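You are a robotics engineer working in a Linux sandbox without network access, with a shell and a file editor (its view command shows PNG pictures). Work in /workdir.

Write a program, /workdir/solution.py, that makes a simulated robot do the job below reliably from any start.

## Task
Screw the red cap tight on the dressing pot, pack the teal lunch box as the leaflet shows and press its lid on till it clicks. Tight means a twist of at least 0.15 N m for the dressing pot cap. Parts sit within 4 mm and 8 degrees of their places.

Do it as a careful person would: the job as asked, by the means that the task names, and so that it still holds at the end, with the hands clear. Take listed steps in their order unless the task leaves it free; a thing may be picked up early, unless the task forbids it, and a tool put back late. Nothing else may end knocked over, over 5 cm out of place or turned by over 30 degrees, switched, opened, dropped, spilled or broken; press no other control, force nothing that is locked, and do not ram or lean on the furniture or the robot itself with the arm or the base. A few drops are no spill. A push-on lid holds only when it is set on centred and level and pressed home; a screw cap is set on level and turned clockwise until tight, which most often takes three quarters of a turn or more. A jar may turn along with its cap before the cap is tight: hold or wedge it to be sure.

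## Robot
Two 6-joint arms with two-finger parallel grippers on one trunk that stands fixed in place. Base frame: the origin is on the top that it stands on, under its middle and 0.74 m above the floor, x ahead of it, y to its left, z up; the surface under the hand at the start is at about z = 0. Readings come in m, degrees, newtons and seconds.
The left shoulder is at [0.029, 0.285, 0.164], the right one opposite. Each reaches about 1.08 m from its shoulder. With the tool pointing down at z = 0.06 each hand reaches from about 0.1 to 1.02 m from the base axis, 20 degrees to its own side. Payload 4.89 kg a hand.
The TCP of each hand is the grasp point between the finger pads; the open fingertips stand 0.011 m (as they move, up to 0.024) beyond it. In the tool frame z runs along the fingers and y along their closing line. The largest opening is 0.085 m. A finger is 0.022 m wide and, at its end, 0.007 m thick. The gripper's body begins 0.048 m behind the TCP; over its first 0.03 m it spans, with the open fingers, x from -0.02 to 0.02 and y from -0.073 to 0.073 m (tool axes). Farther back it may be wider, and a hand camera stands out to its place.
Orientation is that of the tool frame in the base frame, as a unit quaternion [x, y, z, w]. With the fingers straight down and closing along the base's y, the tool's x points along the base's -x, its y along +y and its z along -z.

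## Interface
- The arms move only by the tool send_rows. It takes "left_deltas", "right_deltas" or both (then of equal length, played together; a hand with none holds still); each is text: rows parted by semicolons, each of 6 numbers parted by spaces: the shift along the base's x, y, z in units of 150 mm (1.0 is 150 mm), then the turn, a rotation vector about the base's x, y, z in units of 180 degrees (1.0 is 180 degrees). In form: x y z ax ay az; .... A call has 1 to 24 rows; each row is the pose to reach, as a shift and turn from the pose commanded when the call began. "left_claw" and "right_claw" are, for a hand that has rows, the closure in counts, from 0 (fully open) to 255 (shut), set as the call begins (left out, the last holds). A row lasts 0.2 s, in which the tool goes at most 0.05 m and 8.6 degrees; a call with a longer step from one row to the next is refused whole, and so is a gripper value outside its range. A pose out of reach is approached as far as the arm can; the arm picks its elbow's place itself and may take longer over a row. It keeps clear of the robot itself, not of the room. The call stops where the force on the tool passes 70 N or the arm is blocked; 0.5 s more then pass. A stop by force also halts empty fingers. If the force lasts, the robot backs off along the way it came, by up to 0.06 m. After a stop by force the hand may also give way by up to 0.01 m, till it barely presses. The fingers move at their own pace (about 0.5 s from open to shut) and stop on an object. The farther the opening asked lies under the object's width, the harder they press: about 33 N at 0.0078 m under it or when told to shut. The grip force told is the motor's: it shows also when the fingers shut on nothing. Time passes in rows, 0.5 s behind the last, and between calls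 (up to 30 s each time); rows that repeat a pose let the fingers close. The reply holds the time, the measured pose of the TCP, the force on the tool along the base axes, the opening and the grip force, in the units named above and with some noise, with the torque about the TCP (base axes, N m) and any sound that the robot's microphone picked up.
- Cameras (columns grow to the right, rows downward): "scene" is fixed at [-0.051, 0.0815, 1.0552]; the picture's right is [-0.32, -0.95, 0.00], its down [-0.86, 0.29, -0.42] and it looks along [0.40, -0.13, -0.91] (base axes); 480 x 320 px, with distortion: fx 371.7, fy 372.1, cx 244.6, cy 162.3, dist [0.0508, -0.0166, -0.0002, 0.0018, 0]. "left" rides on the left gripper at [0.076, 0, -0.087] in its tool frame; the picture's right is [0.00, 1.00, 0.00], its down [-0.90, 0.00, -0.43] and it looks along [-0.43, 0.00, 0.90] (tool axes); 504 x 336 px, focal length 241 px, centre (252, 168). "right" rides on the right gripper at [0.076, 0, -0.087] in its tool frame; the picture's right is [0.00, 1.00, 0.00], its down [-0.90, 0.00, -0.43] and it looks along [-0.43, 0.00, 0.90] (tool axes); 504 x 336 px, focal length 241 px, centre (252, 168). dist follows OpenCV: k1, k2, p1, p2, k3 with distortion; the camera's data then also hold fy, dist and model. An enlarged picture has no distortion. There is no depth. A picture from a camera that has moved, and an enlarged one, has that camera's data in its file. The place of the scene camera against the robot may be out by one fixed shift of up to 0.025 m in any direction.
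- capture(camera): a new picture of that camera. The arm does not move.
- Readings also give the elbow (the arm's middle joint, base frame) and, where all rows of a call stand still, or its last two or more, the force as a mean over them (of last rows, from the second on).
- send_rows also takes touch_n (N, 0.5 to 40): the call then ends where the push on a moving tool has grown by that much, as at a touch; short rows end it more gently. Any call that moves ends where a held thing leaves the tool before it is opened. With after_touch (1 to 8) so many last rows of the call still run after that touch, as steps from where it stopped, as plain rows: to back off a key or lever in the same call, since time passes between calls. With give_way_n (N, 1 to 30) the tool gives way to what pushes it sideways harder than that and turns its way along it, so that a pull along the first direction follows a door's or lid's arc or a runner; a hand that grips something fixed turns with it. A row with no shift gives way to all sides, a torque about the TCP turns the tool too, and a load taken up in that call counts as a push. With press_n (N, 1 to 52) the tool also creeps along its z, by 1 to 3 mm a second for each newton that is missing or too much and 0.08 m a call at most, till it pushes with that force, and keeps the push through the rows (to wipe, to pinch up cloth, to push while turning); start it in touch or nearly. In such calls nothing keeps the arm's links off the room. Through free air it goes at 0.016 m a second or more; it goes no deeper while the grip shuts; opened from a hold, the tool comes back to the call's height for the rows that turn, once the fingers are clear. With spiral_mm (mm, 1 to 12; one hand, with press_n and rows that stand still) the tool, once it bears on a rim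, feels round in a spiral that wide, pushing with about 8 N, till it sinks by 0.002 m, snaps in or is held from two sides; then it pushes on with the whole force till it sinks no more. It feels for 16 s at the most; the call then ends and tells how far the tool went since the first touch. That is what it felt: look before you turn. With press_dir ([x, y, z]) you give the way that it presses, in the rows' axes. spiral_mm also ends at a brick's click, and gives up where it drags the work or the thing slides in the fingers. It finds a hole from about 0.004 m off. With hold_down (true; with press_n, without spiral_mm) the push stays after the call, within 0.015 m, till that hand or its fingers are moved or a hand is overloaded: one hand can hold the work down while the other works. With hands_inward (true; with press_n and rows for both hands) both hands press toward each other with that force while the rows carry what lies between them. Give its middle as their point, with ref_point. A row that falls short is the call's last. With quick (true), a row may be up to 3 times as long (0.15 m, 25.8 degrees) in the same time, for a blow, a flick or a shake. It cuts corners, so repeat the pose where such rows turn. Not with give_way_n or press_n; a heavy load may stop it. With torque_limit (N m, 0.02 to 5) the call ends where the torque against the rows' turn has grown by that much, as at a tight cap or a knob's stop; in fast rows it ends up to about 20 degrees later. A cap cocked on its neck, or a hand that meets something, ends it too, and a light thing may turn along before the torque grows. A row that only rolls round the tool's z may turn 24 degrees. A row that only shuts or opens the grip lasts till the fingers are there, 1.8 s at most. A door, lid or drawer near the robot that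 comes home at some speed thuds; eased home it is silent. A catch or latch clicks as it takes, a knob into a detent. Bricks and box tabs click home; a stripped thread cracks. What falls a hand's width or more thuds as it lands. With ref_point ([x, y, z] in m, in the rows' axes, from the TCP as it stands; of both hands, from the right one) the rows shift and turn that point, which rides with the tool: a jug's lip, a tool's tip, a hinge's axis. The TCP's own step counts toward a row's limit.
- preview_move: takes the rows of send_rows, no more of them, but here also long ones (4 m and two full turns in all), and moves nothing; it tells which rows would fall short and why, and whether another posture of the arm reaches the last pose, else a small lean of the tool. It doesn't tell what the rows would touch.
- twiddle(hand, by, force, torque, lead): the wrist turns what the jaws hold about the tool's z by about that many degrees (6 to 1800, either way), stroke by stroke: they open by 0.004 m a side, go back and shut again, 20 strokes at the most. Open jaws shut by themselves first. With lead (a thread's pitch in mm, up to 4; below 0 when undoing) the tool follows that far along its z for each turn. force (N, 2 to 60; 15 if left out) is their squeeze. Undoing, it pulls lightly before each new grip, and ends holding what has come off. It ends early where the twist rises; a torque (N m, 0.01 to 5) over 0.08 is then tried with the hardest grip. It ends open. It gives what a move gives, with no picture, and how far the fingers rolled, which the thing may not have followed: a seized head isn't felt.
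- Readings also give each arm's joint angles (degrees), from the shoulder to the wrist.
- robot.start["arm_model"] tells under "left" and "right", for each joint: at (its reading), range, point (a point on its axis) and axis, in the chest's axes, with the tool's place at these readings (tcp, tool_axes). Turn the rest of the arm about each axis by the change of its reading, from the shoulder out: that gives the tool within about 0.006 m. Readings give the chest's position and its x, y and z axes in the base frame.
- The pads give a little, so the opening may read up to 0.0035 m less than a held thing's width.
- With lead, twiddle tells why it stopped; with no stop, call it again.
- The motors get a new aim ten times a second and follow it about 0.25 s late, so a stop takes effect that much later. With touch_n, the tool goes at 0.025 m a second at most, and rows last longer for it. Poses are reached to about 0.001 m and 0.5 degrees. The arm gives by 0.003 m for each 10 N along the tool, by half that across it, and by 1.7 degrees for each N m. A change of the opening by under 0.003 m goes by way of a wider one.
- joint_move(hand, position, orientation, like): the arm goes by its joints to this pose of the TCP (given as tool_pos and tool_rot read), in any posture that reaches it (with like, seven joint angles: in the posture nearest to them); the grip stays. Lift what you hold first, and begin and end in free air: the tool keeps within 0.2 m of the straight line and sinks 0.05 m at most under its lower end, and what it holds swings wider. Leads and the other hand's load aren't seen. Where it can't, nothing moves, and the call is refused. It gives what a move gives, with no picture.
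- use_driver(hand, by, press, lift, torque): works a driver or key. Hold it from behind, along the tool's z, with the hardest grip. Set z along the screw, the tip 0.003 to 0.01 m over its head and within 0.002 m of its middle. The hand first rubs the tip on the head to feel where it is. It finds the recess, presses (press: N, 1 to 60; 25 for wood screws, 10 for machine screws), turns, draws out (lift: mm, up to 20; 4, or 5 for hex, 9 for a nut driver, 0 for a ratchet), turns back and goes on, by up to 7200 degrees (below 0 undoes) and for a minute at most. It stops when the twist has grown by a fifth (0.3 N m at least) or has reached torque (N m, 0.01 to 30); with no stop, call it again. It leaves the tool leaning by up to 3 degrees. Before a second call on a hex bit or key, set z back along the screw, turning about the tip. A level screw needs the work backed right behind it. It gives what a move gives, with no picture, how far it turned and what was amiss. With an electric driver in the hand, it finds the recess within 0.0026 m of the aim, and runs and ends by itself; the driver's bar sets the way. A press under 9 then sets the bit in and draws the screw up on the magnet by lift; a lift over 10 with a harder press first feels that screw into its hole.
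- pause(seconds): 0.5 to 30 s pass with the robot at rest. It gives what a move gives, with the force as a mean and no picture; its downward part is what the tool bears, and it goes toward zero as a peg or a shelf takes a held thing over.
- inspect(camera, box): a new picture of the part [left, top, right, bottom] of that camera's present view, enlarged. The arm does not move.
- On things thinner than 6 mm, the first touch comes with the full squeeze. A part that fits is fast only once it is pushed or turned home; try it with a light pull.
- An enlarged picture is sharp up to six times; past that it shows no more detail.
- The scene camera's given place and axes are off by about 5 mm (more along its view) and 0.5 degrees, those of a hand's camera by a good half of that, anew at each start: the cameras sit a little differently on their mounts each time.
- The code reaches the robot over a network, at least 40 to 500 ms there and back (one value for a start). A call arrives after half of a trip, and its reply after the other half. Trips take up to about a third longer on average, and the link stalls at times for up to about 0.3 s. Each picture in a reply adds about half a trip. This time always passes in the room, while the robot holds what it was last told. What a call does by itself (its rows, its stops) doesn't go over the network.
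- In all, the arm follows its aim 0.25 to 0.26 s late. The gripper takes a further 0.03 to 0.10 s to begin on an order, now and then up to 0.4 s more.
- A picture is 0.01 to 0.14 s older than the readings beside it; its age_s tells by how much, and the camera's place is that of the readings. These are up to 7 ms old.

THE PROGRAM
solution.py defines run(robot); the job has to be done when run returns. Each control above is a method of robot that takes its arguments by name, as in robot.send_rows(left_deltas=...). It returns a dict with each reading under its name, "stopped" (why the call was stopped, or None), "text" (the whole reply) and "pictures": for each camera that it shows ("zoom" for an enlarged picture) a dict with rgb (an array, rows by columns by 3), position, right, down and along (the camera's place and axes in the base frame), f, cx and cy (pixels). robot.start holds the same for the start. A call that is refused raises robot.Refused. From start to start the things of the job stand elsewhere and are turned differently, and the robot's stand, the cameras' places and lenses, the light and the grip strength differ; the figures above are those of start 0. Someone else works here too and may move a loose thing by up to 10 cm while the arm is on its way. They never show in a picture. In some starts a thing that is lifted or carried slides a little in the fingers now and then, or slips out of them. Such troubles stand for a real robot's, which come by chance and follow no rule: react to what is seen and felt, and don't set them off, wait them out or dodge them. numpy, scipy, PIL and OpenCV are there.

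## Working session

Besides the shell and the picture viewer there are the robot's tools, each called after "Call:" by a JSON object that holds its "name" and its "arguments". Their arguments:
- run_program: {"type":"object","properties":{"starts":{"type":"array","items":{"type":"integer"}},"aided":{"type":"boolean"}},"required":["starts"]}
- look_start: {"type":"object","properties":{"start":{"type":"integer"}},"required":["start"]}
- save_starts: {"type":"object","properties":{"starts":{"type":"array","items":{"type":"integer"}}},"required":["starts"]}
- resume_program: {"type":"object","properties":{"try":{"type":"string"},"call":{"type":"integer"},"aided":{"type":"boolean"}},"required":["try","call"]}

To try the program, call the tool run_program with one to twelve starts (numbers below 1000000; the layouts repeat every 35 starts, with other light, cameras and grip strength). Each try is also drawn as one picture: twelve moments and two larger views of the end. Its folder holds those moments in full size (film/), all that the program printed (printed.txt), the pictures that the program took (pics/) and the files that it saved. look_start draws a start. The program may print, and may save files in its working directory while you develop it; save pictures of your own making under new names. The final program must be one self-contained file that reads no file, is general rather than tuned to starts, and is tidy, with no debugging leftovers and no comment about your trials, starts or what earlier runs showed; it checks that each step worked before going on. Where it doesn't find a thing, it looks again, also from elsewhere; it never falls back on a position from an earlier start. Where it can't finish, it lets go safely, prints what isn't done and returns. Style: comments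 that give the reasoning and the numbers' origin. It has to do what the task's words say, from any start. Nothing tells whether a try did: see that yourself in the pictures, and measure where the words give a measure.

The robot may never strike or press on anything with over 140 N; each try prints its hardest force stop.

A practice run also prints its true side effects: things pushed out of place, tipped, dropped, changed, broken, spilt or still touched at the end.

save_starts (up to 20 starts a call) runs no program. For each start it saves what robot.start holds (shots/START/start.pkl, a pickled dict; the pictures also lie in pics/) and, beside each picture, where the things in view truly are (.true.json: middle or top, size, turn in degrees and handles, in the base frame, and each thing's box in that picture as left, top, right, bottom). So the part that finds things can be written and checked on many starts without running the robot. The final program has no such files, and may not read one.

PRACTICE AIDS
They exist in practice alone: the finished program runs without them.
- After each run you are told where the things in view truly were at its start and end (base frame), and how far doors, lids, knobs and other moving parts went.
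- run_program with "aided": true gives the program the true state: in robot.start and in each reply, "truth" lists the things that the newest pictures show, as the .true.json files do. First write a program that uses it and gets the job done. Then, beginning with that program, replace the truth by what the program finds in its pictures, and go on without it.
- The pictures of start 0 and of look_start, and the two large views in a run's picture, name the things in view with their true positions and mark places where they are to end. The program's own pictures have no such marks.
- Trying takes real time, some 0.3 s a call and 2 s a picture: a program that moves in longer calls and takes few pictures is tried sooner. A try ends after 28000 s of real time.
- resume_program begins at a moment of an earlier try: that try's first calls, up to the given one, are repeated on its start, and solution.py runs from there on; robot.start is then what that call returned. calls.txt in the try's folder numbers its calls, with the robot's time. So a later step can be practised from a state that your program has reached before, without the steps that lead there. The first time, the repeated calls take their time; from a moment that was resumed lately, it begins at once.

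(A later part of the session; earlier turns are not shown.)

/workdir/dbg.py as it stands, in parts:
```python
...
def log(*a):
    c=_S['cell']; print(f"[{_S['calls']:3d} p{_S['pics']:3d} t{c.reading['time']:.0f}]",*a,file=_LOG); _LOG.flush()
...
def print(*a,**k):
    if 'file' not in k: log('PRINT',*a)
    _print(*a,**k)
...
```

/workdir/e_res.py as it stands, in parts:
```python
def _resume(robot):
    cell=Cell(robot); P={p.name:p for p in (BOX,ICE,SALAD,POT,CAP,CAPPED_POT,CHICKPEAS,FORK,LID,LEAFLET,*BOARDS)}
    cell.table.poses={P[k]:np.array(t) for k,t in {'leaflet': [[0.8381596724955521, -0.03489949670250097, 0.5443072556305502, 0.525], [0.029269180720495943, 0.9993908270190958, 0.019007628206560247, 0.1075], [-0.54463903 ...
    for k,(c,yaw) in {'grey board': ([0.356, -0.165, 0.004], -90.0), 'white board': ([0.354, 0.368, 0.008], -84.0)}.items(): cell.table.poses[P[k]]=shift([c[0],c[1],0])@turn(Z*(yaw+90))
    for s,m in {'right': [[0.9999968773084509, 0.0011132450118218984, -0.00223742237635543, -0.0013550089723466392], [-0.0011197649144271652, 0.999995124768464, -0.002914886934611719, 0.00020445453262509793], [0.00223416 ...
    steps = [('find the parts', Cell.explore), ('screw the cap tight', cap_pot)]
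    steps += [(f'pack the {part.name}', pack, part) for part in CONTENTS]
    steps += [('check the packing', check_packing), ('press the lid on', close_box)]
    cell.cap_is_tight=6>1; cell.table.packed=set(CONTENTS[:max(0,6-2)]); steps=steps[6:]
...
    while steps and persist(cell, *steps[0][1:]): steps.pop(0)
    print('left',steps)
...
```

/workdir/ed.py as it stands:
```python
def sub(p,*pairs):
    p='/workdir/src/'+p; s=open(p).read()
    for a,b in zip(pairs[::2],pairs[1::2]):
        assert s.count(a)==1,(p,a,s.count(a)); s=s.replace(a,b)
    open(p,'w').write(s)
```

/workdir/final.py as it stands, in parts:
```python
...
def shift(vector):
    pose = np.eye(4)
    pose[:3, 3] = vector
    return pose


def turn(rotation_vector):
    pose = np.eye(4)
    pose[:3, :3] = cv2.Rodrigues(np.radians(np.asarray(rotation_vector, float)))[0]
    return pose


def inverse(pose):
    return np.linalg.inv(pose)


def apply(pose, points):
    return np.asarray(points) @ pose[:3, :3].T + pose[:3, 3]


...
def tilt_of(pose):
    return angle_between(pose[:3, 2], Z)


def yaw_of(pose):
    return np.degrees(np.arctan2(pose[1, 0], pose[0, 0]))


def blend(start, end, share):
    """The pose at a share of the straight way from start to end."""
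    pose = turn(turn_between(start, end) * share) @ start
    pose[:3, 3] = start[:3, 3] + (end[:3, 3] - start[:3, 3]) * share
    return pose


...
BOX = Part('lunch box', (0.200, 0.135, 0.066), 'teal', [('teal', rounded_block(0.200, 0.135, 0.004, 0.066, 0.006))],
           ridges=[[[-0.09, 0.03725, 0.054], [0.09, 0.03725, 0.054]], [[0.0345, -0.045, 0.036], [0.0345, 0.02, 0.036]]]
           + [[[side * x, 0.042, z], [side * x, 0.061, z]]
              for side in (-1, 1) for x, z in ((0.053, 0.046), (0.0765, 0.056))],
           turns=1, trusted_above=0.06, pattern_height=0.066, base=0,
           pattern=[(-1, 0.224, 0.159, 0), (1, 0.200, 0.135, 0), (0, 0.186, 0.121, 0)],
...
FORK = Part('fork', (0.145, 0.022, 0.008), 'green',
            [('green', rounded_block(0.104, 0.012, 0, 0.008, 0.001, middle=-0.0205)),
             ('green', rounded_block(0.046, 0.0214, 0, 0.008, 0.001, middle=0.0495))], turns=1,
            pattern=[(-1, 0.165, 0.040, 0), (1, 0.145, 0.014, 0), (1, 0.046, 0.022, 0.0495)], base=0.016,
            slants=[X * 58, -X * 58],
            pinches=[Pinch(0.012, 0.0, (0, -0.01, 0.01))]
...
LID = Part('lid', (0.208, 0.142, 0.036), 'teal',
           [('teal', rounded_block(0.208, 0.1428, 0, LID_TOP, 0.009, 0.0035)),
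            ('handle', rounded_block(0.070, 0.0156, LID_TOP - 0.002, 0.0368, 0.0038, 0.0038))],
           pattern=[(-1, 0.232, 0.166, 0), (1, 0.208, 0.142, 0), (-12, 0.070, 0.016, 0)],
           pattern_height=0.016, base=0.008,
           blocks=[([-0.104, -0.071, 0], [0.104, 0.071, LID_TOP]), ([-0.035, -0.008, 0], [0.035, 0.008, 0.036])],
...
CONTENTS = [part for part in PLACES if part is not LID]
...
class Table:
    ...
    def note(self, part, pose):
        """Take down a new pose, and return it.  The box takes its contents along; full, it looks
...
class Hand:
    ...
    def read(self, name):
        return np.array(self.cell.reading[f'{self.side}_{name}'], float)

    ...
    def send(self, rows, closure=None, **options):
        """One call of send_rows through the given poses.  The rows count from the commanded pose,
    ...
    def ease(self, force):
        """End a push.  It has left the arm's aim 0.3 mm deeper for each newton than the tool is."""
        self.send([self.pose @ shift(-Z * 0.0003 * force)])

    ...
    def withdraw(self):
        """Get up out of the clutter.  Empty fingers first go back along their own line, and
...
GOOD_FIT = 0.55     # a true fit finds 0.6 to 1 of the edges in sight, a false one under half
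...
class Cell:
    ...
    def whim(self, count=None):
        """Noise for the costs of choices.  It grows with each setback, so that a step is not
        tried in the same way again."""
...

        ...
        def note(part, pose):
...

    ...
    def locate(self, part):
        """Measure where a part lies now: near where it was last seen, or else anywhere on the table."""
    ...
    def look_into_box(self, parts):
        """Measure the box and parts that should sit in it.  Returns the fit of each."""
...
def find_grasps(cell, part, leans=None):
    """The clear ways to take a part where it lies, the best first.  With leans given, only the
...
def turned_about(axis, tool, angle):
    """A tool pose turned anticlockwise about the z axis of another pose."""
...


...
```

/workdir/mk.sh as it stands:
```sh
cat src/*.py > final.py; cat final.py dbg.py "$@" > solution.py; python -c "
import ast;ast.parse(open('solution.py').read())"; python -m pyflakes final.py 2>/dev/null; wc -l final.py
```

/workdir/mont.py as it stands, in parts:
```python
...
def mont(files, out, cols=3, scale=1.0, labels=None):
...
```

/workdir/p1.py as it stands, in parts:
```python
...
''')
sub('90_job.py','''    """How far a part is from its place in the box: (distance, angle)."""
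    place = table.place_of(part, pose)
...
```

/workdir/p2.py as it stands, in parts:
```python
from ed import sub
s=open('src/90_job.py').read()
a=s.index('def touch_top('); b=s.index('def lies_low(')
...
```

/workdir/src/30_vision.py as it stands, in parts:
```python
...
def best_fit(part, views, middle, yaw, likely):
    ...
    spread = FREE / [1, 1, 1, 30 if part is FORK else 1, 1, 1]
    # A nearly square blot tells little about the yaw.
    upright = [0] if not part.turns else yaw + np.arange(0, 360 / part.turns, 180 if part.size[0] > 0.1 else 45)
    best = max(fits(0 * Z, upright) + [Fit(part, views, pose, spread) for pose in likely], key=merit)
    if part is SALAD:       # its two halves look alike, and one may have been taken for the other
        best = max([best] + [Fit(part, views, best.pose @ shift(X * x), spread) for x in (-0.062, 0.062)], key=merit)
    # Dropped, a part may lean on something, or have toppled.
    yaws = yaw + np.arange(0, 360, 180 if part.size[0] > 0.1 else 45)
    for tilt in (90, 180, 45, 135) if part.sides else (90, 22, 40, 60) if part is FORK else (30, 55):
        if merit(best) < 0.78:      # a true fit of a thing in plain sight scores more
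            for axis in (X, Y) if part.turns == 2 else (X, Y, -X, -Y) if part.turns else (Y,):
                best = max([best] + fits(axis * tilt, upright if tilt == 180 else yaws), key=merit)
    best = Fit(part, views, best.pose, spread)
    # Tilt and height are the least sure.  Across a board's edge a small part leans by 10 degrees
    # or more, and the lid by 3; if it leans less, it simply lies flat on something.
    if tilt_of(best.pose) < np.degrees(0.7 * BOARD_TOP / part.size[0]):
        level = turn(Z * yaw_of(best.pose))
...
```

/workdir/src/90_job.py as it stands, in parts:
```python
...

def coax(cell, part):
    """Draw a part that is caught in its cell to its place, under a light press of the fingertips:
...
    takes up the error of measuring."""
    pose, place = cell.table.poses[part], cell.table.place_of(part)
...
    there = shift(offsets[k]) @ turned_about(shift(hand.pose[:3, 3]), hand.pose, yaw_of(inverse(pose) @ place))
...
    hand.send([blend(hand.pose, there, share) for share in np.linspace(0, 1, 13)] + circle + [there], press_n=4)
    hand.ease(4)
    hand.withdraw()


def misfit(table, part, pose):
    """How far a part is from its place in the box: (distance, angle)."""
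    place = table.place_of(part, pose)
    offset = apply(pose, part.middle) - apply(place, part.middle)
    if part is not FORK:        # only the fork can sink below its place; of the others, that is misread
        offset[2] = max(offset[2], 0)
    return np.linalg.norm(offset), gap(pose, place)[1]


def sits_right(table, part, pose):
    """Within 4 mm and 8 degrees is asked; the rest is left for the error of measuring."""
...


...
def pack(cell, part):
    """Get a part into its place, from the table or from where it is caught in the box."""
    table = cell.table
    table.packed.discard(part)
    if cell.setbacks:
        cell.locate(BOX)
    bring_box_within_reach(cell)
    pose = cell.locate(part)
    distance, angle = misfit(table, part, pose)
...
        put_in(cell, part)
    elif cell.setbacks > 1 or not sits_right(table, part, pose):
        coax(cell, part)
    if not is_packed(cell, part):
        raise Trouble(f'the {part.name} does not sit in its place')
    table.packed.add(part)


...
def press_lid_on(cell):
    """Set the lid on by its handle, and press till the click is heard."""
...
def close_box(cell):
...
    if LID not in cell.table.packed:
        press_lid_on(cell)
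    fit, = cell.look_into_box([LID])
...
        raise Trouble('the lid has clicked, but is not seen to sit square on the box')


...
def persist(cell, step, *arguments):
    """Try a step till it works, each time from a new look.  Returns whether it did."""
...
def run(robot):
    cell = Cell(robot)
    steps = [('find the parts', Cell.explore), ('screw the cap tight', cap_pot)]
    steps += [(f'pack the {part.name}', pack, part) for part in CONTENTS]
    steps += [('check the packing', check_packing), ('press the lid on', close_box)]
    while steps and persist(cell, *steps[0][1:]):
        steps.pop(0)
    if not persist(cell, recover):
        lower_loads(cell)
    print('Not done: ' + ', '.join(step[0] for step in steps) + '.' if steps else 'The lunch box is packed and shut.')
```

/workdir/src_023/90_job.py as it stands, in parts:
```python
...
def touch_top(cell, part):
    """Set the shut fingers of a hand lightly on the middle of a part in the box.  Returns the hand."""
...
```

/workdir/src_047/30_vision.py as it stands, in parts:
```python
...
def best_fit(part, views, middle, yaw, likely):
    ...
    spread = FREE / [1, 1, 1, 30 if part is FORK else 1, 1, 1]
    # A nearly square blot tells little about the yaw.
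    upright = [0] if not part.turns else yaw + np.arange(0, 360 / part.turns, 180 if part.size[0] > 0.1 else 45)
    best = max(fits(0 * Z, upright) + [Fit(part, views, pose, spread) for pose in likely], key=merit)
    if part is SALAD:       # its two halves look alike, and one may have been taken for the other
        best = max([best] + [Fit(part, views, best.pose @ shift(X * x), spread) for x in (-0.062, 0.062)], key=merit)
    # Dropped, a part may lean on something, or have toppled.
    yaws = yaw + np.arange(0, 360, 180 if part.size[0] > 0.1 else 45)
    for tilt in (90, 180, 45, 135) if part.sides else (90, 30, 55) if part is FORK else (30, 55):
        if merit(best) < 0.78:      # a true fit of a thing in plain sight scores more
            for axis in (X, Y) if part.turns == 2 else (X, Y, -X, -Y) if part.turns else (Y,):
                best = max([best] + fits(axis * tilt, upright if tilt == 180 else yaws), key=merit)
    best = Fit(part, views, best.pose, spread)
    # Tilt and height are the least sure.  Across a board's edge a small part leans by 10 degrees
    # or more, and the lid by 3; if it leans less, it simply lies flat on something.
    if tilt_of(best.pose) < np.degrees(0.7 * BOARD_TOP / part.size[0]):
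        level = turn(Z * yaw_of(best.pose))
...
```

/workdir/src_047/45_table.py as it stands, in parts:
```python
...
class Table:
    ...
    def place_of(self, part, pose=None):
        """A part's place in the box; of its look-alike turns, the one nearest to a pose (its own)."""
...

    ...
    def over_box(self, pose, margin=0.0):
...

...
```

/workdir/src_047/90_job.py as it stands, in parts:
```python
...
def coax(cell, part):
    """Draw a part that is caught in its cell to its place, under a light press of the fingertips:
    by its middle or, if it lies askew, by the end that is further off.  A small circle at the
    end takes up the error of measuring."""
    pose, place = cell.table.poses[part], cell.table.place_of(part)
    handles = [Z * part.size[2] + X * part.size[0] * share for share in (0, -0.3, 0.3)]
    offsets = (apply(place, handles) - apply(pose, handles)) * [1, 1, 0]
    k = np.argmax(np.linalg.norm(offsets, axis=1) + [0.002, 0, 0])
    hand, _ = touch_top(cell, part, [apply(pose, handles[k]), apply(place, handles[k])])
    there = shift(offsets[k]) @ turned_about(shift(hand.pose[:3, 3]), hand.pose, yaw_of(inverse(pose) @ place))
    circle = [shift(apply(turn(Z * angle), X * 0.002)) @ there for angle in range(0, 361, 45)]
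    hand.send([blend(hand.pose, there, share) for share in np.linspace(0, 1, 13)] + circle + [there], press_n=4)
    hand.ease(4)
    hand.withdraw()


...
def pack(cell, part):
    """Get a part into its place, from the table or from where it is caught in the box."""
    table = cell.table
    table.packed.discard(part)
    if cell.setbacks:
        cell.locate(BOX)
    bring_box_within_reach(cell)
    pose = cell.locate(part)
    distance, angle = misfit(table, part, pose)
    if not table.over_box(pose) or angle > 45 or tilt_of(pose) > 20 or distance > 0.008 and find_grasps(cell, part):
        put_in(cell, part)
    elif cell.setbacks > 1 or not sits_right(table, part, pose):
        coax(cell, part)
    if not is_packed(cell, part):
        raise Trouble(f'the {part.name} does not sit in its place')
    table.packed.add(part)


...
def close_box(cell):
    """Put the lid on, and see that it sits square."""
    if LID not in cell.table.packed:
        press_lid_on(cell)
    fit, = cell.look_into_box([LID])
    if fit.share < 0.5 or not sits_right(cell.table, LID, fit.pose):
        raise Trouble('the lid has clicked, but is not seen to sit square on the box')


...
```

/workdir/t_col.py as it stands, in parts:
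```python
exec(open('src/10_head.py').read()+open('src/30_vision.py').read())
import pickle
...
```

View /workdir/v/m.png

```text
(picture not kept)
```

```bash
cd /workdir && export OMP_NUM_THREADS=1 OPENBLAS_NUM_THREADS=1 && grep -n "def place_of" -A14 src/45_table.py; grep -n "def note" -A16 src/45_table.py; grep -n "def over_box" -A6 src/45_table.py; python - <<'E'
from ed import sub
sub('30_vision.py',"(90, 30, 55) if part is FORK","(90, 22, 40, 60) if part is FORK")
sub('90_job.py','''    by its middle or, if it lies askew, by the end that is further off.  A small circle at the
    end takes up the error of measuring."""
    pose, place = cell.table.poses[part], cell.table.place_of(part)
    handles = [Z * part.size[2] + X * part.size[0] * share for share in (0, -0.3, 0.3)]
    offsets = (apply(place, handles) - apply(pose, handles)) * [1, 1, 0]
    k = np.argmax(np.linalg.norm(offsets, axis=1) + [0.002, 0, 0])
    hand, _ = touch_top(cell, part, [apply(pose, handles[k]), apply(place, handles[k])])
    there = shift(offsets[k]) @ turned_about(shift(hand.pose[:3, 3]), hand.pose, yaw_of(inverse(pose) @ place))
    circle = [shift(apply(turn(Z * angle), X * 0.002)) @ there for angle in range(0, 361, 45)]
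''','''    by its middle or, if it lies askew, by the end that is further off.  It is the underside that
    is caught, and so that tells how far.  A small circle at the end, wider after each setback,
    takes up the error of measuring."""
    pose, place = cell.table.poses[part], cell.table.place_of(part)
    feet = np.outer([0, -0.3, 0.3], X * part.size[0])
    offsets = (apply(place, feet) - apply(pose, feet)) * [1, 1, 0]
    k = np.argmax(np.linalg.norm(offsets, axis=1) + [0.002, 0, 0] + cell.whim(3) / 3000)
    top = apply(pose, feet[k] + Z * part.size[2])
    hand, _ = touch_top(cell, part, [top, top + offsets[k]])
    there = shift(offsets[k]) @ turned_about(shift(hand.pose[:3, 3]), hand.pose, yaw_of(inverse(pose) @ place))
    radius = min(0.0015 + 0.0005 * cell.setbacks, 0.004)
    circle = [shift(apply(turn(Z * angle), X * radius)) @ there for angle in range(0, 361, 45)]
''',
'''    if not table.over_box(pose) or angle > 45 or tilt_of(pose) > 20 or distance > 0.008 and find_grasps(cell, part):
''','''    if not table.over_box(pose) or angle > 45 or (tilt_of(pose) > 20 or distance > 0.008) and find_grasps(cell, part):
''',
'''    """Put the lid on, and see that it sits square."""
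    if LID not in cell.table.packed:
        press_lid_on(cell)
    fit, = cell.look_into_box([LID])
    if fit.share < 0.5 or not sits_right(cell.table, LID, fit.pose):
''','''    """Put the lid on, and see that it sits square.  The box is hidden then, and may have slid a
    little with the lid; but only over the rim all round does the lid lie as low as its seat."""
    if LID not in cell.table.packed:
        press_lid_on(cell)
    fit, = cell.look_into_box([LID])
    pose = fit.pose if fit.share > GOOD_FIT and not cell.setbacks % 2 else cell.locate(LID)
    if not sits_right(cell.table, LID, shift((cell.table.place_of(LID) - pose)[:3, 3] * [1, 1, 0]) @ pose):
''')
E
python mkres.py 048_start364 330 6 && sed -i 's/^    while steps and persist/    cell.locate(BOX); steps=steps[:1]\n    while steps and persist/' e_res.py && sh mk.sh e_res.py
```

```text
19:    def place_of(self, part, pose=None):
20-        """A part's place in the box; of its look-alike turns, the one nearest to a pose (its own)."""
21-        place = self.poses[BOX] @ shift(PLACES[part])
22-        yaw = yaw_of(inverse(place) @ (self.poses[part] if pose is None else pose))
23-        return place @ turn(Z * (np.round(yaw * part.turns / 360) * 360 / part.turns if part.turns else yaw))
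24-
25-    def note(self, part, pose):
26-        """Take down a new pose, and return it.  The box takes its contents along; full, it looks
27-        much the same from both ends, and is taken not to have been turned round."""
28-        if part is BOX:
29-            pose = min(pose, pose @ turn(Z * 180), key=lambda option: gap(option, self.poses[BOX])[1])
30-            for inside in self.packed:
31-                self.poses[inside] = pose @ inverse(self.poses[BOX]) @ self.poses[inside]
32-        self.poses[part] = pose
33-        return pose
25:    def note(self, part, pose):
26-        """Take down a new pose, and return it.  The box takes its contents along; full, it looks
27-        much the same from both ends, and is taken not to have been turned round."""
28-        if part is BOX:
29-            pose = min(pose, pose @ turn(Z * 180), key=lambda option: gap(option, self.poses[BOX])[1])
30-            for inside in self.packed:
31-                self.poses[inside] = pose @ inverse(self.poses[BOX]) @ self.poses[inside]
32-        self.poses[part] = pose
33-        return pose
34-
35-    def over_box(self, pose, margin=0.0):
36-        return (np.abs((inverse(self.poses[BOX]) @ pose)[:2, 3]) < BOX.size[:2] / 2 + margin).all()
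37-
38-    def let_fall(self, part):
39-        """Expect a part that was lost in the air on the table below, or on the box."""
40-        pose = self.poses[part]
41-        self.poses[part] = shift(Z * (PLACES[LID][2] * self.over_box(pose, 0.05) - pose[2, 3])) @ pose
35:    def over_box(self, pose, margin=0.0):
36-        return (np.abs((inverse(self.poses[BOX]) @ pose)[:2, 3]) < BOX.size[:2] / 2 + margin).all()
37-
38-    def let_fall(self, part):
39-        """Expect a part that was lost in the air on the table below, or on the box."""
40-        pose = self.poses[part]
41-        self.poses[part] = shift(Z * (PLACES[LID][2] * self.over_box(pose, 0.05) - pose[2, 3])) @ pose
2225 final.py
```

Call:
{"name": "resume_program", "arguments": {"try": "047_start364", "call": 372, "aided": false}}

```text
start 364: the program ran to its end; ended at 991 s after 251 calls; force stops 0; side effects: none; picture: runs/049_start364/film.png
truly, at the start (base frame, m): teal lunch box middle [0.374, 0.11, 0.033], turned -73.0 degrees; ice brick middle [0.05, 0.212, 0.008], turned -55.0 degrees; salad tub middle [0.464, 0.432, 0.028], turned 135.0 degrees; chickpea tub middle [0.204, 0.064, 0.028], turned -56.0 degrees; dressing pot middle [0.157, -0.089, 0.028], turned 175.0 degrees; lunch fork middle [0.33, 0.366, 0.02], turned -84.0 degrees; dressing pot cap middle [0.169, -0.253, 0.007], turned 25.0 degrees; lunch box lid middle [0.404, -0.222, 0.026], turned -178.0 degrees; white lunch box board middle [0.354, 0.368, 0.008], turned -84.0 degrees; lunch box leaflet middle [0.618, 0.111, 0.133], turned -89.0 degrees; grey lunch box board middle [0.356, -0.165, 0.004], turned -90.0 degrees
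truly, at the end (base frame, m): teal lunch box middle [0.381, 0.11, 0.033], turned -73.0 degrees; salad tub middle [0.358, 0.136, 0.04], turned 107.0 degrees; chickpea tub middle [0.362, 0.035, 0.032], turned -73.0 degrees; dressing pot middle [0.411, 0.049, 0.032], turned -78.0 degrees; lunch fork middle [0.431, 0.125, 0.05], turned -75.0 degrees; dressing pot cap middle [0.411, 0.049, 0.058], turned 20.0 degrees; lunch box lid middle [0.404, -0.222, 0.026], turned -178.0 degrees; lunch box leaflet middle [0.618, 0.111, 0.133], turned -89.0 degrees; white lunch box board middle [0.354, 0.368, 0.008], turned -84.0 degrees; grey lunch box board middle [0.356, -0.165, 0.004], turned -90.0 degrees
Setback: the fork does not sit in its place.
Setback: the fork does not sit in its place.
Setback: the fork cannot be moved to where it is needed.
Setback: the fork does not sit in its place.
Setback: the fork does not sit in its place.
Setback: the fork does not sit in its place.
left []
real 533 cpu 73 calls 251 pics 113
```

```bash
cd /workdir; d=$(ls -d runs/* | tail -1); echo $d; cut -c1-240 $d/log.txt
```

```text
runs/049_start364
[  6 p  4 t588] examine lunch box [376. 110.  33.] tilt 0.0 yaw -73 sh [0.96 0.85] n [171  95] doubt 0.7
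[ 12 p  8 t594] examine fork [421. 125.  54.] tilt 39.9 yaw -74 sh [0.54 0.76] n [137 140] doubt 0.4
[ 12 p  8 t594] coax fork [421. 125.  54.] tilt 39.9 yaw -74 [-0.0012 -0.0012  0.0048]
[ 15 p  8 t605] feel False off [ 0.8  0.4 -0.1] [0.1 0.2 0. ]
[ 16 p  8 t606] feel True off [ 1.   0.5 10. ] [0.1 0.2 0. ]
[ 16 p  8 t606] touch_top left lean 0 high 2.0
[ 17 p  8 t606]      l {'press_n': 4} [421.8 123.7  83. ] j6 -49.8 F [1.9, 0.8, 5.1] T [-0.04, -0.07, 0.01] 0.0001  []
[ 23 p 10 t619] look_into_box fork [422. 123.  50.] tilt 0.0 yaw -73 sh [0.57 0.8 ] n [ 83 105] doubt 0.6 misfit [3.3 0.6]
[ 28 p 10 t632] feel False off [ 0.8 -0.3 -0.8] [ 0.  -0.2 -0.1]
[ 29 p 10 t633] feel True off [ 0.  -0.  11.7] [ 0.  -0.2 -0.1]
[ 29 p 10 t633] touch_top right lean 0 high 3.7
[ 30 p 10 t634] PRINT Setback: the fork does not sit in its place.
[ 39 p 14 t644] examine lunch box [376. 109.  33.] tilt 0.0 yaw 107 sh [0.94 0.97] n [108  79] doubt 0.9
[ 45 p 18 t650] examine fork [422. 123.  53.] tilt 22.1 yaw -72 sh [0.89 0.82] n [152  90] doubt 0.4
[ 45 p 18 t650] coax fork [422. 123.  53.] tilt 22.1 yaw -72 [ 0.0006 -0.0051  0.003 ]
[ 49 p 18 t661] feel False off [-0.6 -0.9 -0.6] [0.1 0.1 0.2]
[ 50 p 18 t663] feel True off [ 0.5 -0.9 10. ] [ 0.1 -0.5 -0.3]
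[ 50 p 18 t663] touch_top right lean 0 high 2.0
[ 51 p 18 t663]      r {'press_n': 4} [429.5 124.5  81.5] j6 -62.4 F [2.3, 0.1, 2.9] T [-0.04, -0.08, 0.01] 0.0001  []
[ 58 p 20 t679] look_into_box fork [425. 124.  50.] tilt 0.0 yaw -72 sh [0.52 0.57] n [ 96 114] doubt 0.9 misfit [4.  1.5]
[ 64 p 24 t684] examine fork [424. 125.  51.] tilt 0.6 yaw -72 sh [0.86 0.66] n [163  93] doubt 0.3
[ 64 p 24 t684] PRINT Setback: the fork does not sit in its place.
[ 71 p 28 t693] examine lid [ 403. -222.   24.] tilt 3.5 yaw 2 sh [0.89 0.74] n [158 167] doubt 0.6
[ 77 p 32 t700] examine fork [422. 125.  48.] tilt 22.2 yaw -71 sh [0.54 0.85] n [ 99 103] doubt 0.5
[ 83 p 36 t708] examine lunch box [379. 111.  33.] tilt 0.0 yaw 106 sh [0.94 0.99] n [97 80] doubt 0.7
[ 89 p 40 t714] examine fork [420. 123.  49.] tilt 60.0 yaw -73 sh [0.69 0.65] n [ 99 134] doubt 0.5
[ 89 p 40 t714] plan_move fork
[ 89 p 40 t714] draw_clear fork
[ 89 p 40 t714] PRINT Setback: the fork cannot be moved to where it is needed.
[ 95 p 44 t725] examine lunch box [379. 111.  33.] tilt 0.0 yaw 107 sh [0.92 0.86] n [ 72 121] doubt 0.7
[101 p 48 t731] examine fork [424. 126.  54.] tilt 2.6 yaw -72 sh [0.77 0.91] n [191  87] doubt 0.3
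[101 p 48 t731] coax fork [424. 126.  54.] tilt 2.6 yaw -72 [-0.0011 -0.0043  0.0044]
[105 p 48 t743] feel False off [ 2.1 -0.3  1.4] [ 0.1  0.2 -0.1]
[106 p 48 t745] feel True off [ 1.5 -0.   6.6] [ 0.1  0.2 -0.1]
[106 p 48 t745] touch_top right lean 0 high -1.4
[107 p 48 t745]      r {'press_n': 4} [443.7  83.7  81.8] j6 -64.4 F [2.6, -1.7, 3.1] T [-0.02, -0.07, 0.03] 0.0  []
[114 p 50 t760] look_into_box fork [423. 125.  50.] tilt 0.0 yaw -74 sh [0.38 0.47] n [73 75] doubt 1.9 misfit [6.6 1. ]
[121 p 54 t767] examine fork [424. 129.  53.] tilt 22.4 yaw -75 sh [0.9  0.73] n [156 106] doubt 0.6
[121 p 54 t767] PRINT Setback: the fork does not sit in its place.
[128 p 58 t775] examine lunch box [381. 111.  33.] tilt 0.0 yaw -73 sh [0.95 0.59] n [141  57] doubt 0.8
[134 p 62 t782] examine fork [425. 126.  53.] tilt 22.6 yaw -75 sh [0.68 0.85] n [192  96] doubt 0.3
[134 p 62 t782] coax fork [425. 126.  53.] tilt 22.6 yaw -75 [-0.0018 -0.0057  0.0029]
[138 p 62 t797] feel False off [0.2 1.5 0.4] [0.  0.  0.4]
[139 p 62 t798] feel True off [ 0.6  0.7 10.4] [-0.1 -0.1  0.1]
[139 p 62 t798] touch_top right lean 0 high 2.4
[140 p 62 t798]      r {'press_n': 4} [433.6 126.9  81.3] j6 115.1 F [2.2, 0.9, 3.6] T [-0.03, -0.06, 0.05] 0.0003  []
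[147 p 64 t817] look_into_box fork [427. 125.  50.] tilt 0.0 yaw -72 sh [0.27 0.43] n [63 74] doubt 1.2 misfit [7.2 0.4]
[153 p 68 t824] examine fork [427. 126.  54.] tilt 23.0 yaw -73 sh [0.59 0.81] n [105  96] doubt 0.5
[153 p 68 t824] PRINT Setback: the fork does not sit in its place.
[160 p 72 t836] examine lid [ 404. -222.   25.] tilt 3.9 yaw 2 sh [0.79 0.98] n [168 143] doubt 0.7
[166 p 76 t842] examine fork [427. 127.  48.] tilt 22.2 yaw -73 sh [0.43 0.65] n [104  99] doubt 0.7
[172 p 80 t850] examine fork [421. 123.  58.] tilt 22.1 yaw 110 sh [0.4  0.72] n [130 101] doubt 0.5
[172 p 80 t850] overview 
[189 p 89 t878] examine fork [426. 125.  51.] tilt 40.1 yaw -73 sh [0.88 0.8 ] n [34 88] doubt 0.8
[195 p 93 t887] examine lunch box [384. 112.  33.] tilt 0.0 yaw 107 sh [0.93 0.88] n [ 45 121] doubt 0.6
[201 p 97 t893] examine fork [427. 127.  48.] tilt 39.9 yaw -72 sh [0.79 0.65] n [91 98] doubt 0.4
[201 p 97 t893] coax fork [427. 127.  48.] tilt 39.9 yaw -72 [-0.0017 -0.0041 -0.0008]
[204 p 97 t904] feel True off [ 0.3 -0.2  0.5] [ 0.1 -0.1  0.1]
[204 p 97 t904] touch_top left lean 0 high 8.5
[205 p 97 t904]      l {'press_n': 4} [430.3 125.4  81.7] j6 -51.7 F [2.7, 0.9, 4.4] T [-0.03, -0.04, 0.02] 0.0  []
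[211 p 99 t918] look_into_box fork [426. 124.  50.] tilt 0.0 yaw -72 sh [0.8  0.77] n [41 65] doubt 0.9 misfit [4.3 0.7]
[217 p103 t925] examine fork [425. 124.  48.] tilt 22.1 yaw -72 sh [0.82 0.59] n [100 103] doubt 0.5
[217 p103 t925] PRINT Setback: the fork does not sit in its place.
[225 p107 t937] examine lunch box [381. 110.  33.] tilt 0.0 yaw -73 sh [0.9  0.68] n [102 135] doubt 0.5
[233 p111 t950] examine fork [424. 124.  50.] tilt 22.0 yaw -72 sh [0.81 0.74] n [109  95] doubt 0.4
[233 p111 t950] coax fork [424. 124.  50.] tilt 22.0 yaw -72 [-0.0013 -0.0051  0.0001]
[236 p111 t959] feel False off [0.4 0.5 0. ] [-0.  -0.3  0. ]
[237 p111 t961] feel True off [ 0.6 -0.5  8.6] [-0.   0.3  0. ]
[237 p111 t961] touch_top right lean 15 high 0.6
[238 p111 t961]      r {'press_n': 4} [417.2 160.2  79.6] j6 118.2 F [0.8, -0.5, 2.6] T [-0.03, -0.06, -0.01] 0.0  []
[246 p113 t983] look_into_box fork [431. 124.  50.] tilt 0.0 yaw -75 sh [0.67 0.87] n [96 71] doubt 1.0 misfit [0.7 1.4]
[249 p113 t989] feel False off [-0.2  1.  -1. ] [ 0.1 -0.1  0.2]
[250 p113 t990] feel True off [-0.5  0.7  7.6] [ 0.  -0.2  0.2]
[250 p113 t990] touch_top right lean 0 high -0.4
[251 p113 t991] PRINT left []
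```

```bash
cd /workdir && python - <<'E'
s=open('e_res.py').read()
head=s[:s.index("    steps = [(")]
open('e_head.py','w').write(head+'''    cell.cap_is_tight=True; cell.table.packed=set(CONTENTS[:4]); table=cell.table
    box=table.note(BOX,shift([0.376,0.1097,0])@turn(Z*-73)); table.poses[FORK]=box@shift([-0.001,0.0474,0.053])@turn(X*-23)@shift(-FORK.middle)
    exp(cell,table,box)
_run=_resume
''')
open('e16.py','w').write('''
def exp(cell,table,box):
    top=apply(table.poses[FORK],[0.01,0,0.008])
    h,_=touch_top(cell,FORK,[top]); R=box[:3,:3]
    def show(t): log(t,((inverse(box)@h.pose)[:3,3]*1000).round(1),'Fbox',(h.read('ft_force')@R).round(1))
    p=h.pose
    h.send([shift(Z*0.004)@p]*4); show('free')
    h.send([p]*8,press_n=1.5); show('on')
    for k in range(4):
        g=shift(R[:,1]*0.002)@h.pose
        h.send([blend(h.pose,g,s) for s in (.25,.5,.75,1,1,1,1)],press_n=1.5); show(k)
    h.withdraw()
''')
E
sh mk.sh e_head.py e16.py
```

```text
2225 final.py
```

Call:
{"name": "resume_program", "arguments": {"try": "047_start364", "call": 372, "aided": false}}

```text
start 364: the program crashed; ended at 588 s after 3 calls; force stops 0; side effects: none; picture: runs/050_start364/film.png
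truly, at the start (base frame, m): teal lunch box middle [0.374, 0.11, 0.033], turned -73.0 degrees; ice brick middle [0.05, 0.212, 0.008], turned -55.0 degrees; salad tub middle [0.464, 0.432, 0.028], turned 135.0 degrees; chickpea tub middle [0.204, 0.064, 0.028], turned -56.0 degrees; dressing pot middle [0.157, -0.089, 0.028], turned 175.0 degrees; lunch fork middle [0.33, 0.366, 0.02], turned -84.0 degrees; dressing pot cap middle [0.169, -0.253, 0.007], turned 25.0 degrees; lunch box lid middle [0.404, -0.222, 0.026], turned -178.0 degrees; white lunch box board middle [0.354, 0.368, 0.008], turned -84.0 degrees; lunch box leaflet middle [0.618, 0.111, 0.133], turned -89.0 degrees; grey lunch box board middle [0.356, -0.165, 0.004], turned -90.0 degrees
truly, at the end (base frame, m): teal lunch box middle [0.375, 0.109, 0.033], turned -73.0 degrees; salad tub middle [0.352, 0.136, 0.04], turned 107.0 degrees; chickpea tub middle [0.357, 0.034, 0.032], turned -73.0 degrees; dressing pot middle [0.406, 0.049, 0.032], turned -78.0 degrees; lunch fork middle [0.422, 0.125, 0.053], turned -73.0 degrees; dressing pot cap middle [0.406, 0.049, 0.058], turned 20.0 degrees; lunch box lid middle [0.404, -0.222, 0.026], turned -178.0 degrees; lunch box leaflet middle [0.618, 0.111, 0.133], turned -89.0 degrees; grey lunch box board middle [0.356, -0.165, 0.004], turned -90.0 degrees; white lunch box board middle [0.354, 0.368, 0.008], turned -84.0 degrees
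real 5 cpu 0 calls 3 pics 0
Traceback (most recent call last):
  File "solution.py", line 2319, in run
    try: _run2(robot)
         ~~~~~^^^^^^^
  File "solution.py", line 2303, in run
    try: _run(_Spy(robot))
         ~~~~^^^^^^^^^^^^^
  File "solution.py", line 2329, in _resume
    exp(cell,table,box)
    ~~~^^^^^^^^^^^^^^^^
  File "solution.py", line 2334, in exp
    h,_=touch_top(cell,FORK,[top]); R=box[:3,:3]
        ~~~~~~~~~^^^^^^^^^^^^^^^^^
  File "solution.py", line 2261, in w
    r=f(*a,**k)
  File "solution.py", line 1622, in touch_top
    if not hand.feel(shift(Z * 0.008) @ tool, 3):
           ~~~~~~~~~^^^^^^^^^^^^^^^^^^^^^^^^^^^^
  File "solution.py", line 2262, in w
    if after: log(name,after(r,*a,**k))
                       ~~~~~^^^^^^^^^^
  File "solution.py", line 2286, in <lambda>
    _wrap(Hand,'feel',lambda r,h,g,f=4:f"{r} off {((h.pose[:3,3]-g[:3,3])*1000).round(1)} {turn_between(g,h.pose).round(1)}"+(f" last fit {_f(_S['fit'])}" if _S['fit'].part not in(h.load,BOX) and f==5 else ''))
                                                                                                                                                              ~~^^^^^^^
KeyError: 'fit'
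```

```bash
cd /workdir; d=$(ls -d runs/* | tail -1); echo $d; grep -v press_n $d/log.txt | cut -c1-240
```

```text
runs/050_start364
[  3 p  0 t588] Traceback (most recent call last):
  File "solution.py", line 2303, in run
    try: _run(_Spy(robot))
         ~~~~^^^^^^^^^^^^^
  File "solution.py", line 2329, in _resume
    exp(cell,table,box)
    ~~~^^^^^^^^^^^^^^^^
  File "solution.py", line 2334, in exp
    h,_=touch_top(cell,FORK,[top]); R=box[:3,:3]
        ~~~~~~~~~^^^^^^^^^^^^^^^^^
  File "solution.py", line 2261, in w
    r=f(*a,**k)
  File "solution.py", line 1622, in touch_top
    if not hand.feel(shift(Z * 0.008) @ tool, 3):
           ~~~~~~~~~^^^^^^^^^^^^^^^^^^^^^^^^^^^^
  File "solution.py", line 2262, in w
    if after: log(name,after(r,*a,**k))
                       ~~~~~^^^^^^^^^^
  File "solution.py", line 2286, in <lambda>
    _wrap(Hand,'feel',lambda r,h,g,f=4:f"{r} off {((h.pose[:3,3]-g[:3,3])*1000).round(1)} {turn_between(g,h.pose).round(1)}"+(f" last fit {_f(_S['fit'])}" if _S['fit'].part not in(h.load,BOX) and f==5 else ''))
                                                                                                                                                              ~~^^^^^^^
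KeyError: 'fit'
```

```bash
cd /workdir && sed -i "s/if _S\['fit'\].part not in(h.load,BOX) and f==5/if f==5 and _S['fit'].part not in(h.load,BOX)/" dbg.py && sed -i 's/0.376,0.1097,0/0.3752,0.1092,0/; s/-0.001,0.0474,0.053/-0.001,0.049,0.053/' e_head.py && sh mk.sh e_head.py e16.py
```

```text
2225 final.py
```

Call:
{"name": "resume_program", "arguments": {"try": "047_start364", "call": 372, "aided": false}}

```text
start 364: the program ran to its end; ended at 607 s after 12 calls; force stops 0; side effects: none; picture: runs/051_start364/film.png
truly, at the start (base frame, m): teal lunch box middle [0.374, 0.11, 0.033], turned -73.0 degrees; ice brick middle [0.05, 0.212, 0.008], turned -55.0 degrees; salad tub middle [0.464, 0.432, 0.028], turned 135.0 degrees; chickpea tub middle [0.204, 0.064, 0.028], turned -56.0 degrees; dressing pot middle [0.157, -0.089, 0.028], turned 175.0 degrees; lunch fork middle [0.33, 0.366, 0.02], turned -84.0 degrees; dressing pot cap middle [0.169, -0.253, 0.007], turned 25.0 degrees; lunch box lid middle [0.404, -0.222, 0.026], turned -178.0 degrees; white lunch box board middle [0.354, 0.368, 0.008], turned -84.0 degrees; lunch box leaflet middle [0.618, 0.111, 0.133], turned -89.0 degrees; grey lunch box board middle [0.356, -0.165, 0.004], turned -90.0 degrees
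truly, at the end (base frame, m): teal lunch box middle [0.379, 0.111, 0.033], turned -73.0 degrees; salad tub middle [0.356, 0.137, 0.04], turned 107.0 degrees; chickpea tub middle [0.362, 0.035, 0.032], turned -73.0 degrees; dressing pot middle [0.41, 0.05, 0.032], turned -78.0 degrees; lunch fork middle [0.426, 0.126, 0.053], turned -73.0 degrees; dressing pot cap middle [0.41, 0.05, 0.058], turned 20.0 degrees; lunch box lid middle [0.404, -0.222, 0.026], turned -178.0 degrees; lunch box leaflet middle [0.618, 0.111, 0.133], turned -89.0 degrees; white lunch box board middle [0.354, 0.368, 0.008], turned -84.0 degrees; grey lunch box board middle [0.356, -0.165, 0.004], turned -90.0 degrees
real 31 cpu 0 calls 12 pics 0
```

```bash
cd /workdir; d=$(ls -d runs/* | tail -1); echo $d; grep -v press_n $d/log.txt | cut -c1-240
```

```text
runs/051_start364
[  4 p  0 t592] feel False off [-0.8 -1.8  0.3] [ 0.3 -0.2 -0.2]
[  5 p  0 t593] feel True off [-0.4 -0.4 10.4] [ 0.3 -0.2 -0.2]
[  5 p  0 t593] touch_top right lean 0 high 2.4
[  6 p  0 t595] free [ 9.2 49.4 87.2] Fbox [0.9 0.5 0.7]
[  7 p  0 t597] on [ 9.5 50.2 83.2] Fbox [-0.7 -0.5 -0.1]
[  8 p  0 t599] 0 [ 8.9 51.9 82.3] Fbox [-1.3  0.6  2.4]
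[  9 p  0 t601] 1 [ 9.7 53.5 81.8] Fbox [-2.6 -1.9  1.9]
[ 10 p  0 t603] 2 [ 9.5 56.  82. ] Fbox [-0.5  0.4  0.8]
[ 11 p  0 t605] 3 [ 9.1 57.5 81.7] Fbox [0.3 0.2 1.5]
```

```bash
cd /workdir && python - <<'E'
import cv2,glob
from mont import mont
F=[f for f in sorted(glob.glob('runs/047_start365/pics/*zoom.png'))][:8]
mont([cv2.imread(x) for x in (F[2],F[6],F[1],F[5])],'v/m.png',2)
open('e16.py','w').write('''
def exp(cell,table,box):
    top=apply(table.poses[FORK],[-0.046,0,0.008])
    h,_=touch_top(cell,FORK,[top]); R=box[:3,:3]
    def show(t): log(t,((inverse(box)@h.pose)[:3,3]*1000).round(1),'Fbox',(h.read('ft_force')@R).round(1))
    p=h.pose
    h.send([p]*8,press_n=5); show('on')
    for k in range(3):
        g=shift(R[:,1]*0.0015)@turned_about(shift(h.pose[:3,3]),h.pose,2)
        h.send([blend(h.pose,g,s) for s in (.25,.5,.75,1,1,1,1)],press_n=5); show(k)
    h.ease(5); h.withdraw()
''')
E
sh mk.sh e_head.py e16.py
```

```text
2225 final.py
```

View /workdir/v/m.png

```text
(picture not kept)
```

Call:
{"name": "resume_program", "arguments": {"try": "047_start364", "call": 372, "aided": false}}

```text
start 364: the program ran to its end; ended at 604 s after 11 calls; force stops 0; side effects: none; picture: runs/052_start364/film.png
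truly, at the start (base frame, m): teal lunch box middle [0.374, 0.11, 0.033], turned -73.0 degrees; ice brick middle [0.05, 0.212, 0.008], turned -55.0 degrees; salad tub middle [0.464, 0.432, 0.028], turned 135.0 degrees; chickpea tub middle [0.204, 0.064, 0.028], turned -56.0 degrees; dressing pot middle [0.157, -0.089, 0.028], turned 175.0 degrees; lunch fork middle [0.33, 0.366, 0.02], turned -84.0 degrees; dressing pot cap middle [0.169, -0.253, 0.007], turned 25.0 degrees; lunch box lid middle [0.404, -0.222, 0.026], turned -178.0 degrees; white lunch box board middle [0.354, 0.368, 0.008], turned -84.0 degrees; lunch box leaflet middle [0.618, 0.111, 0.133], turned -89.0 degrees; grey lunch box board middle [0.356, -0.165, 0.004], turned -90.0 degrees
truly, at the end (base frame, m): teal lunch box middle [0.377, 0.11, 0.033], turned -73.0 degrees; salad tub middle [0.354, 0.136, 0.04], turned 107.0 degrees; chickpea tub middle [0.358, 0.035, 0.032], turned -73.0 degrees; dressing pot middle [0.407, 0.049, 0.032], turned -78.0 degrees; lunch fork middle [0.426, 0.126, 0.05], turned -72.0 degrees; dressing pot cap middle [0.407, 0.049, 0.058], turned 20.0 degrees; lunch box lid middle [0.404, -0.222, 0.026], turned -178.0 degrees; lunch box leaflet middle [0.618, 0.111, 0.133], turned -89.0 degrees; white lunch box board middle [0.354, 0.368, 0.008], turned -84.0 degrees; grey lunch box board middle [0.356, -0.165, 0.004], turned -90.0 degrees
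real 28 cpu 0 calls 11 pics 0
```

```bash
cd /workdir; d=$(ls -d runs/* | tail -1); echo $d; grep -v press_n $d/log.txt | cut -c1-240
```

```text
runs/052_start364
[  4 p  0 t592] feel False off [-0.5 -1.2  0. ] [-0.   0.3 -0.2]
[  5 p  0 t594] feel True off [-1.2 -1.2  7. ] [-0.1 -0.1 -0.2]
[  5 p  0 t594] touch_top right lean 0 high -1.0
[  6 p  0 t596] on [-46.2  49.2  79.8] Fbox [ 0.5 -1.5  6. ]
[  7 p  0 t598] 0 [-46.6  51.5  77.8] Fbox [-0.1 -1.7  4.6]
[  8 p  0 t600] 1 [-46.5  52.5  77.7] Fbox [-0.5 -3.7  5.2]
[  9 p  0 t602] 2 [-46.3  53.2  77.8] Fbox [-0.9 -3.1  4.6]
```

```bash
cd /workdir && grep -n "def turned_about" -A4 src/*.py && python - <<'E'
import re
s=open('src/90_job.py').read()
a=s.index('def coax('); b=s.index('def misfit(')
s=s[:a]+'''def coax(cell, part):
    """Draw a part that is caught in its cell to its place, under a light press of the fingertips:
    by its middle or, if it lies askew, by the end that is further off.  Under a load the fork's
    head jams on the divider, so the fork is mostly drawn by the end of its handle."""
    pose, place = cell.table.poses[part], cell.table.place_of(part)
    points = part.middle + np.outer([0, -0.31, 0.31], X * part.size[0])
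    offsets = (apply(place, points) - apply(pose, points)) * [1, 1, 0]
    k = 1 if part is FORK and cell.setbacks % 4 < 3 else np.argmax(np.linalg.norm(offsets, axis=1) + [0.002, 0, 0])
    top = apply(pose, points[k] + part.middle)
    hand, _ = touch_top(cell, part, [top, top + offsets[k]])

    def moved(offset, twist):
        return shift(offset) @ turned_about(shift(hand.pose[:3, 3]), hand.pose, yaw_of(place) - yaw_of(pose) + twist)

    # A small circle and a twist to both sides take up the error of measuring.
    there, radius = moved(offsets[k], 0), 0.002 if cell.setbacks < 4 else 0.003
    circle = [moved(offsets[k] + place[:3, :2] @ [np.cos(angle), np.sin(angle)] * radius, 3 * np.sin(angle))
              for angle in np.radians(range(0, 361, 45))]
    hand.send([hand.pose] * 3 + [blend(hand.pose, there, share) for share in np.linspace(0, 1, 11)] + circle + [there],
              press_n=4.5)
    hand.ease(4.5)
    hand.withdraw()


'''+s[b:]
open('src/90_job.py','w').write(s)
open('e16.py','w').write('''
def exp(cell,table,box):
    for st in ((pack,FORK),(close_box,)):
        if not persist(cell,*st): return
    table.poses[BOX]=shift([0.004,-0.006,0])@table.poses[BOX]
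    for cell.setbacks in (0,1):
        try: close_box(cell); print('lid ok')
        except Trouble as t: print(t)
''')
E
sh mk.sh e_head.py e16.py; awk 'length>120' final.py
```

```text
src/80_cap.py:13:def turned_about(axis, tool, angle):
src/80_cap.py-14-    """A tool pose turned anticlockwise about the z axis of another pose."""
src/80_cap.py-15-    return axis @ turn(Z * angle) @ inverse(axis) @ tool
src/80_cap.py-16-
src/80_cap.py-17-
2230 final.py
```

Call:
{"name": "resume_program", "arguments": {"try": "047_start364", "call": 372, "aided": false}}

```text
start 364: the program ran to its end; ended at 726 s after 82 calls; force stops 0; side effects: none; picture: runs/053_start364/film.png
truly, at the start (base frame, m): teal lunch box middle [0.374, 0.11, 0.033], turned -73.0 degrees; ice brick middle [0.05, 0.212, 0.008], turned -55.0 degrees; salad tub middle [0.464, 0.432, 0.028], turned 135.0 degrees; chickpea tub middle [0.204, 0.064, 0.028], turned -56.0 degrees; dressing pot middle [0.157, -0.089, 0.028], turned 175.0 degrees; lunch fork middle [0.33, 0.366, 0.02], turned -84.0 degrees; dressing pot cap middle [0.169, -0.253, 0.007], turned 25.0 degrees; lunch box lid middle [0.404, -0.222, 0.026], turned -178.0 degrees; white lunch box board middle [0.354, 0.368, 0.008], turned -84.0 degrees; lunch box leaflet middle [0.618, 0.111, 0.133], turned -89.0 degrees; grey lunch box board middle [0.356, -0.165, 0.004], turned -90.0 degrees
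truly, at the end (base frame, m): teal lunch box middle [0.378, 0.111, 0.033], turned -74.0 degrees; lunch box lid middle [0.378, 0.111, 0.074], turned -74.0 degrees; white lunch box board middle [0.354, 0.368, 0.008], turned -84.0 degrees; lunch box leaflet middle [0.618, 0.111, 0.133], turned -89.0 degrees; grey lunch box board middle [0.356, -0.165, 0.004], turned -90.0 degrees
lid ok
lid ok
real 162 cpu 12 calls 82 pics 22
```

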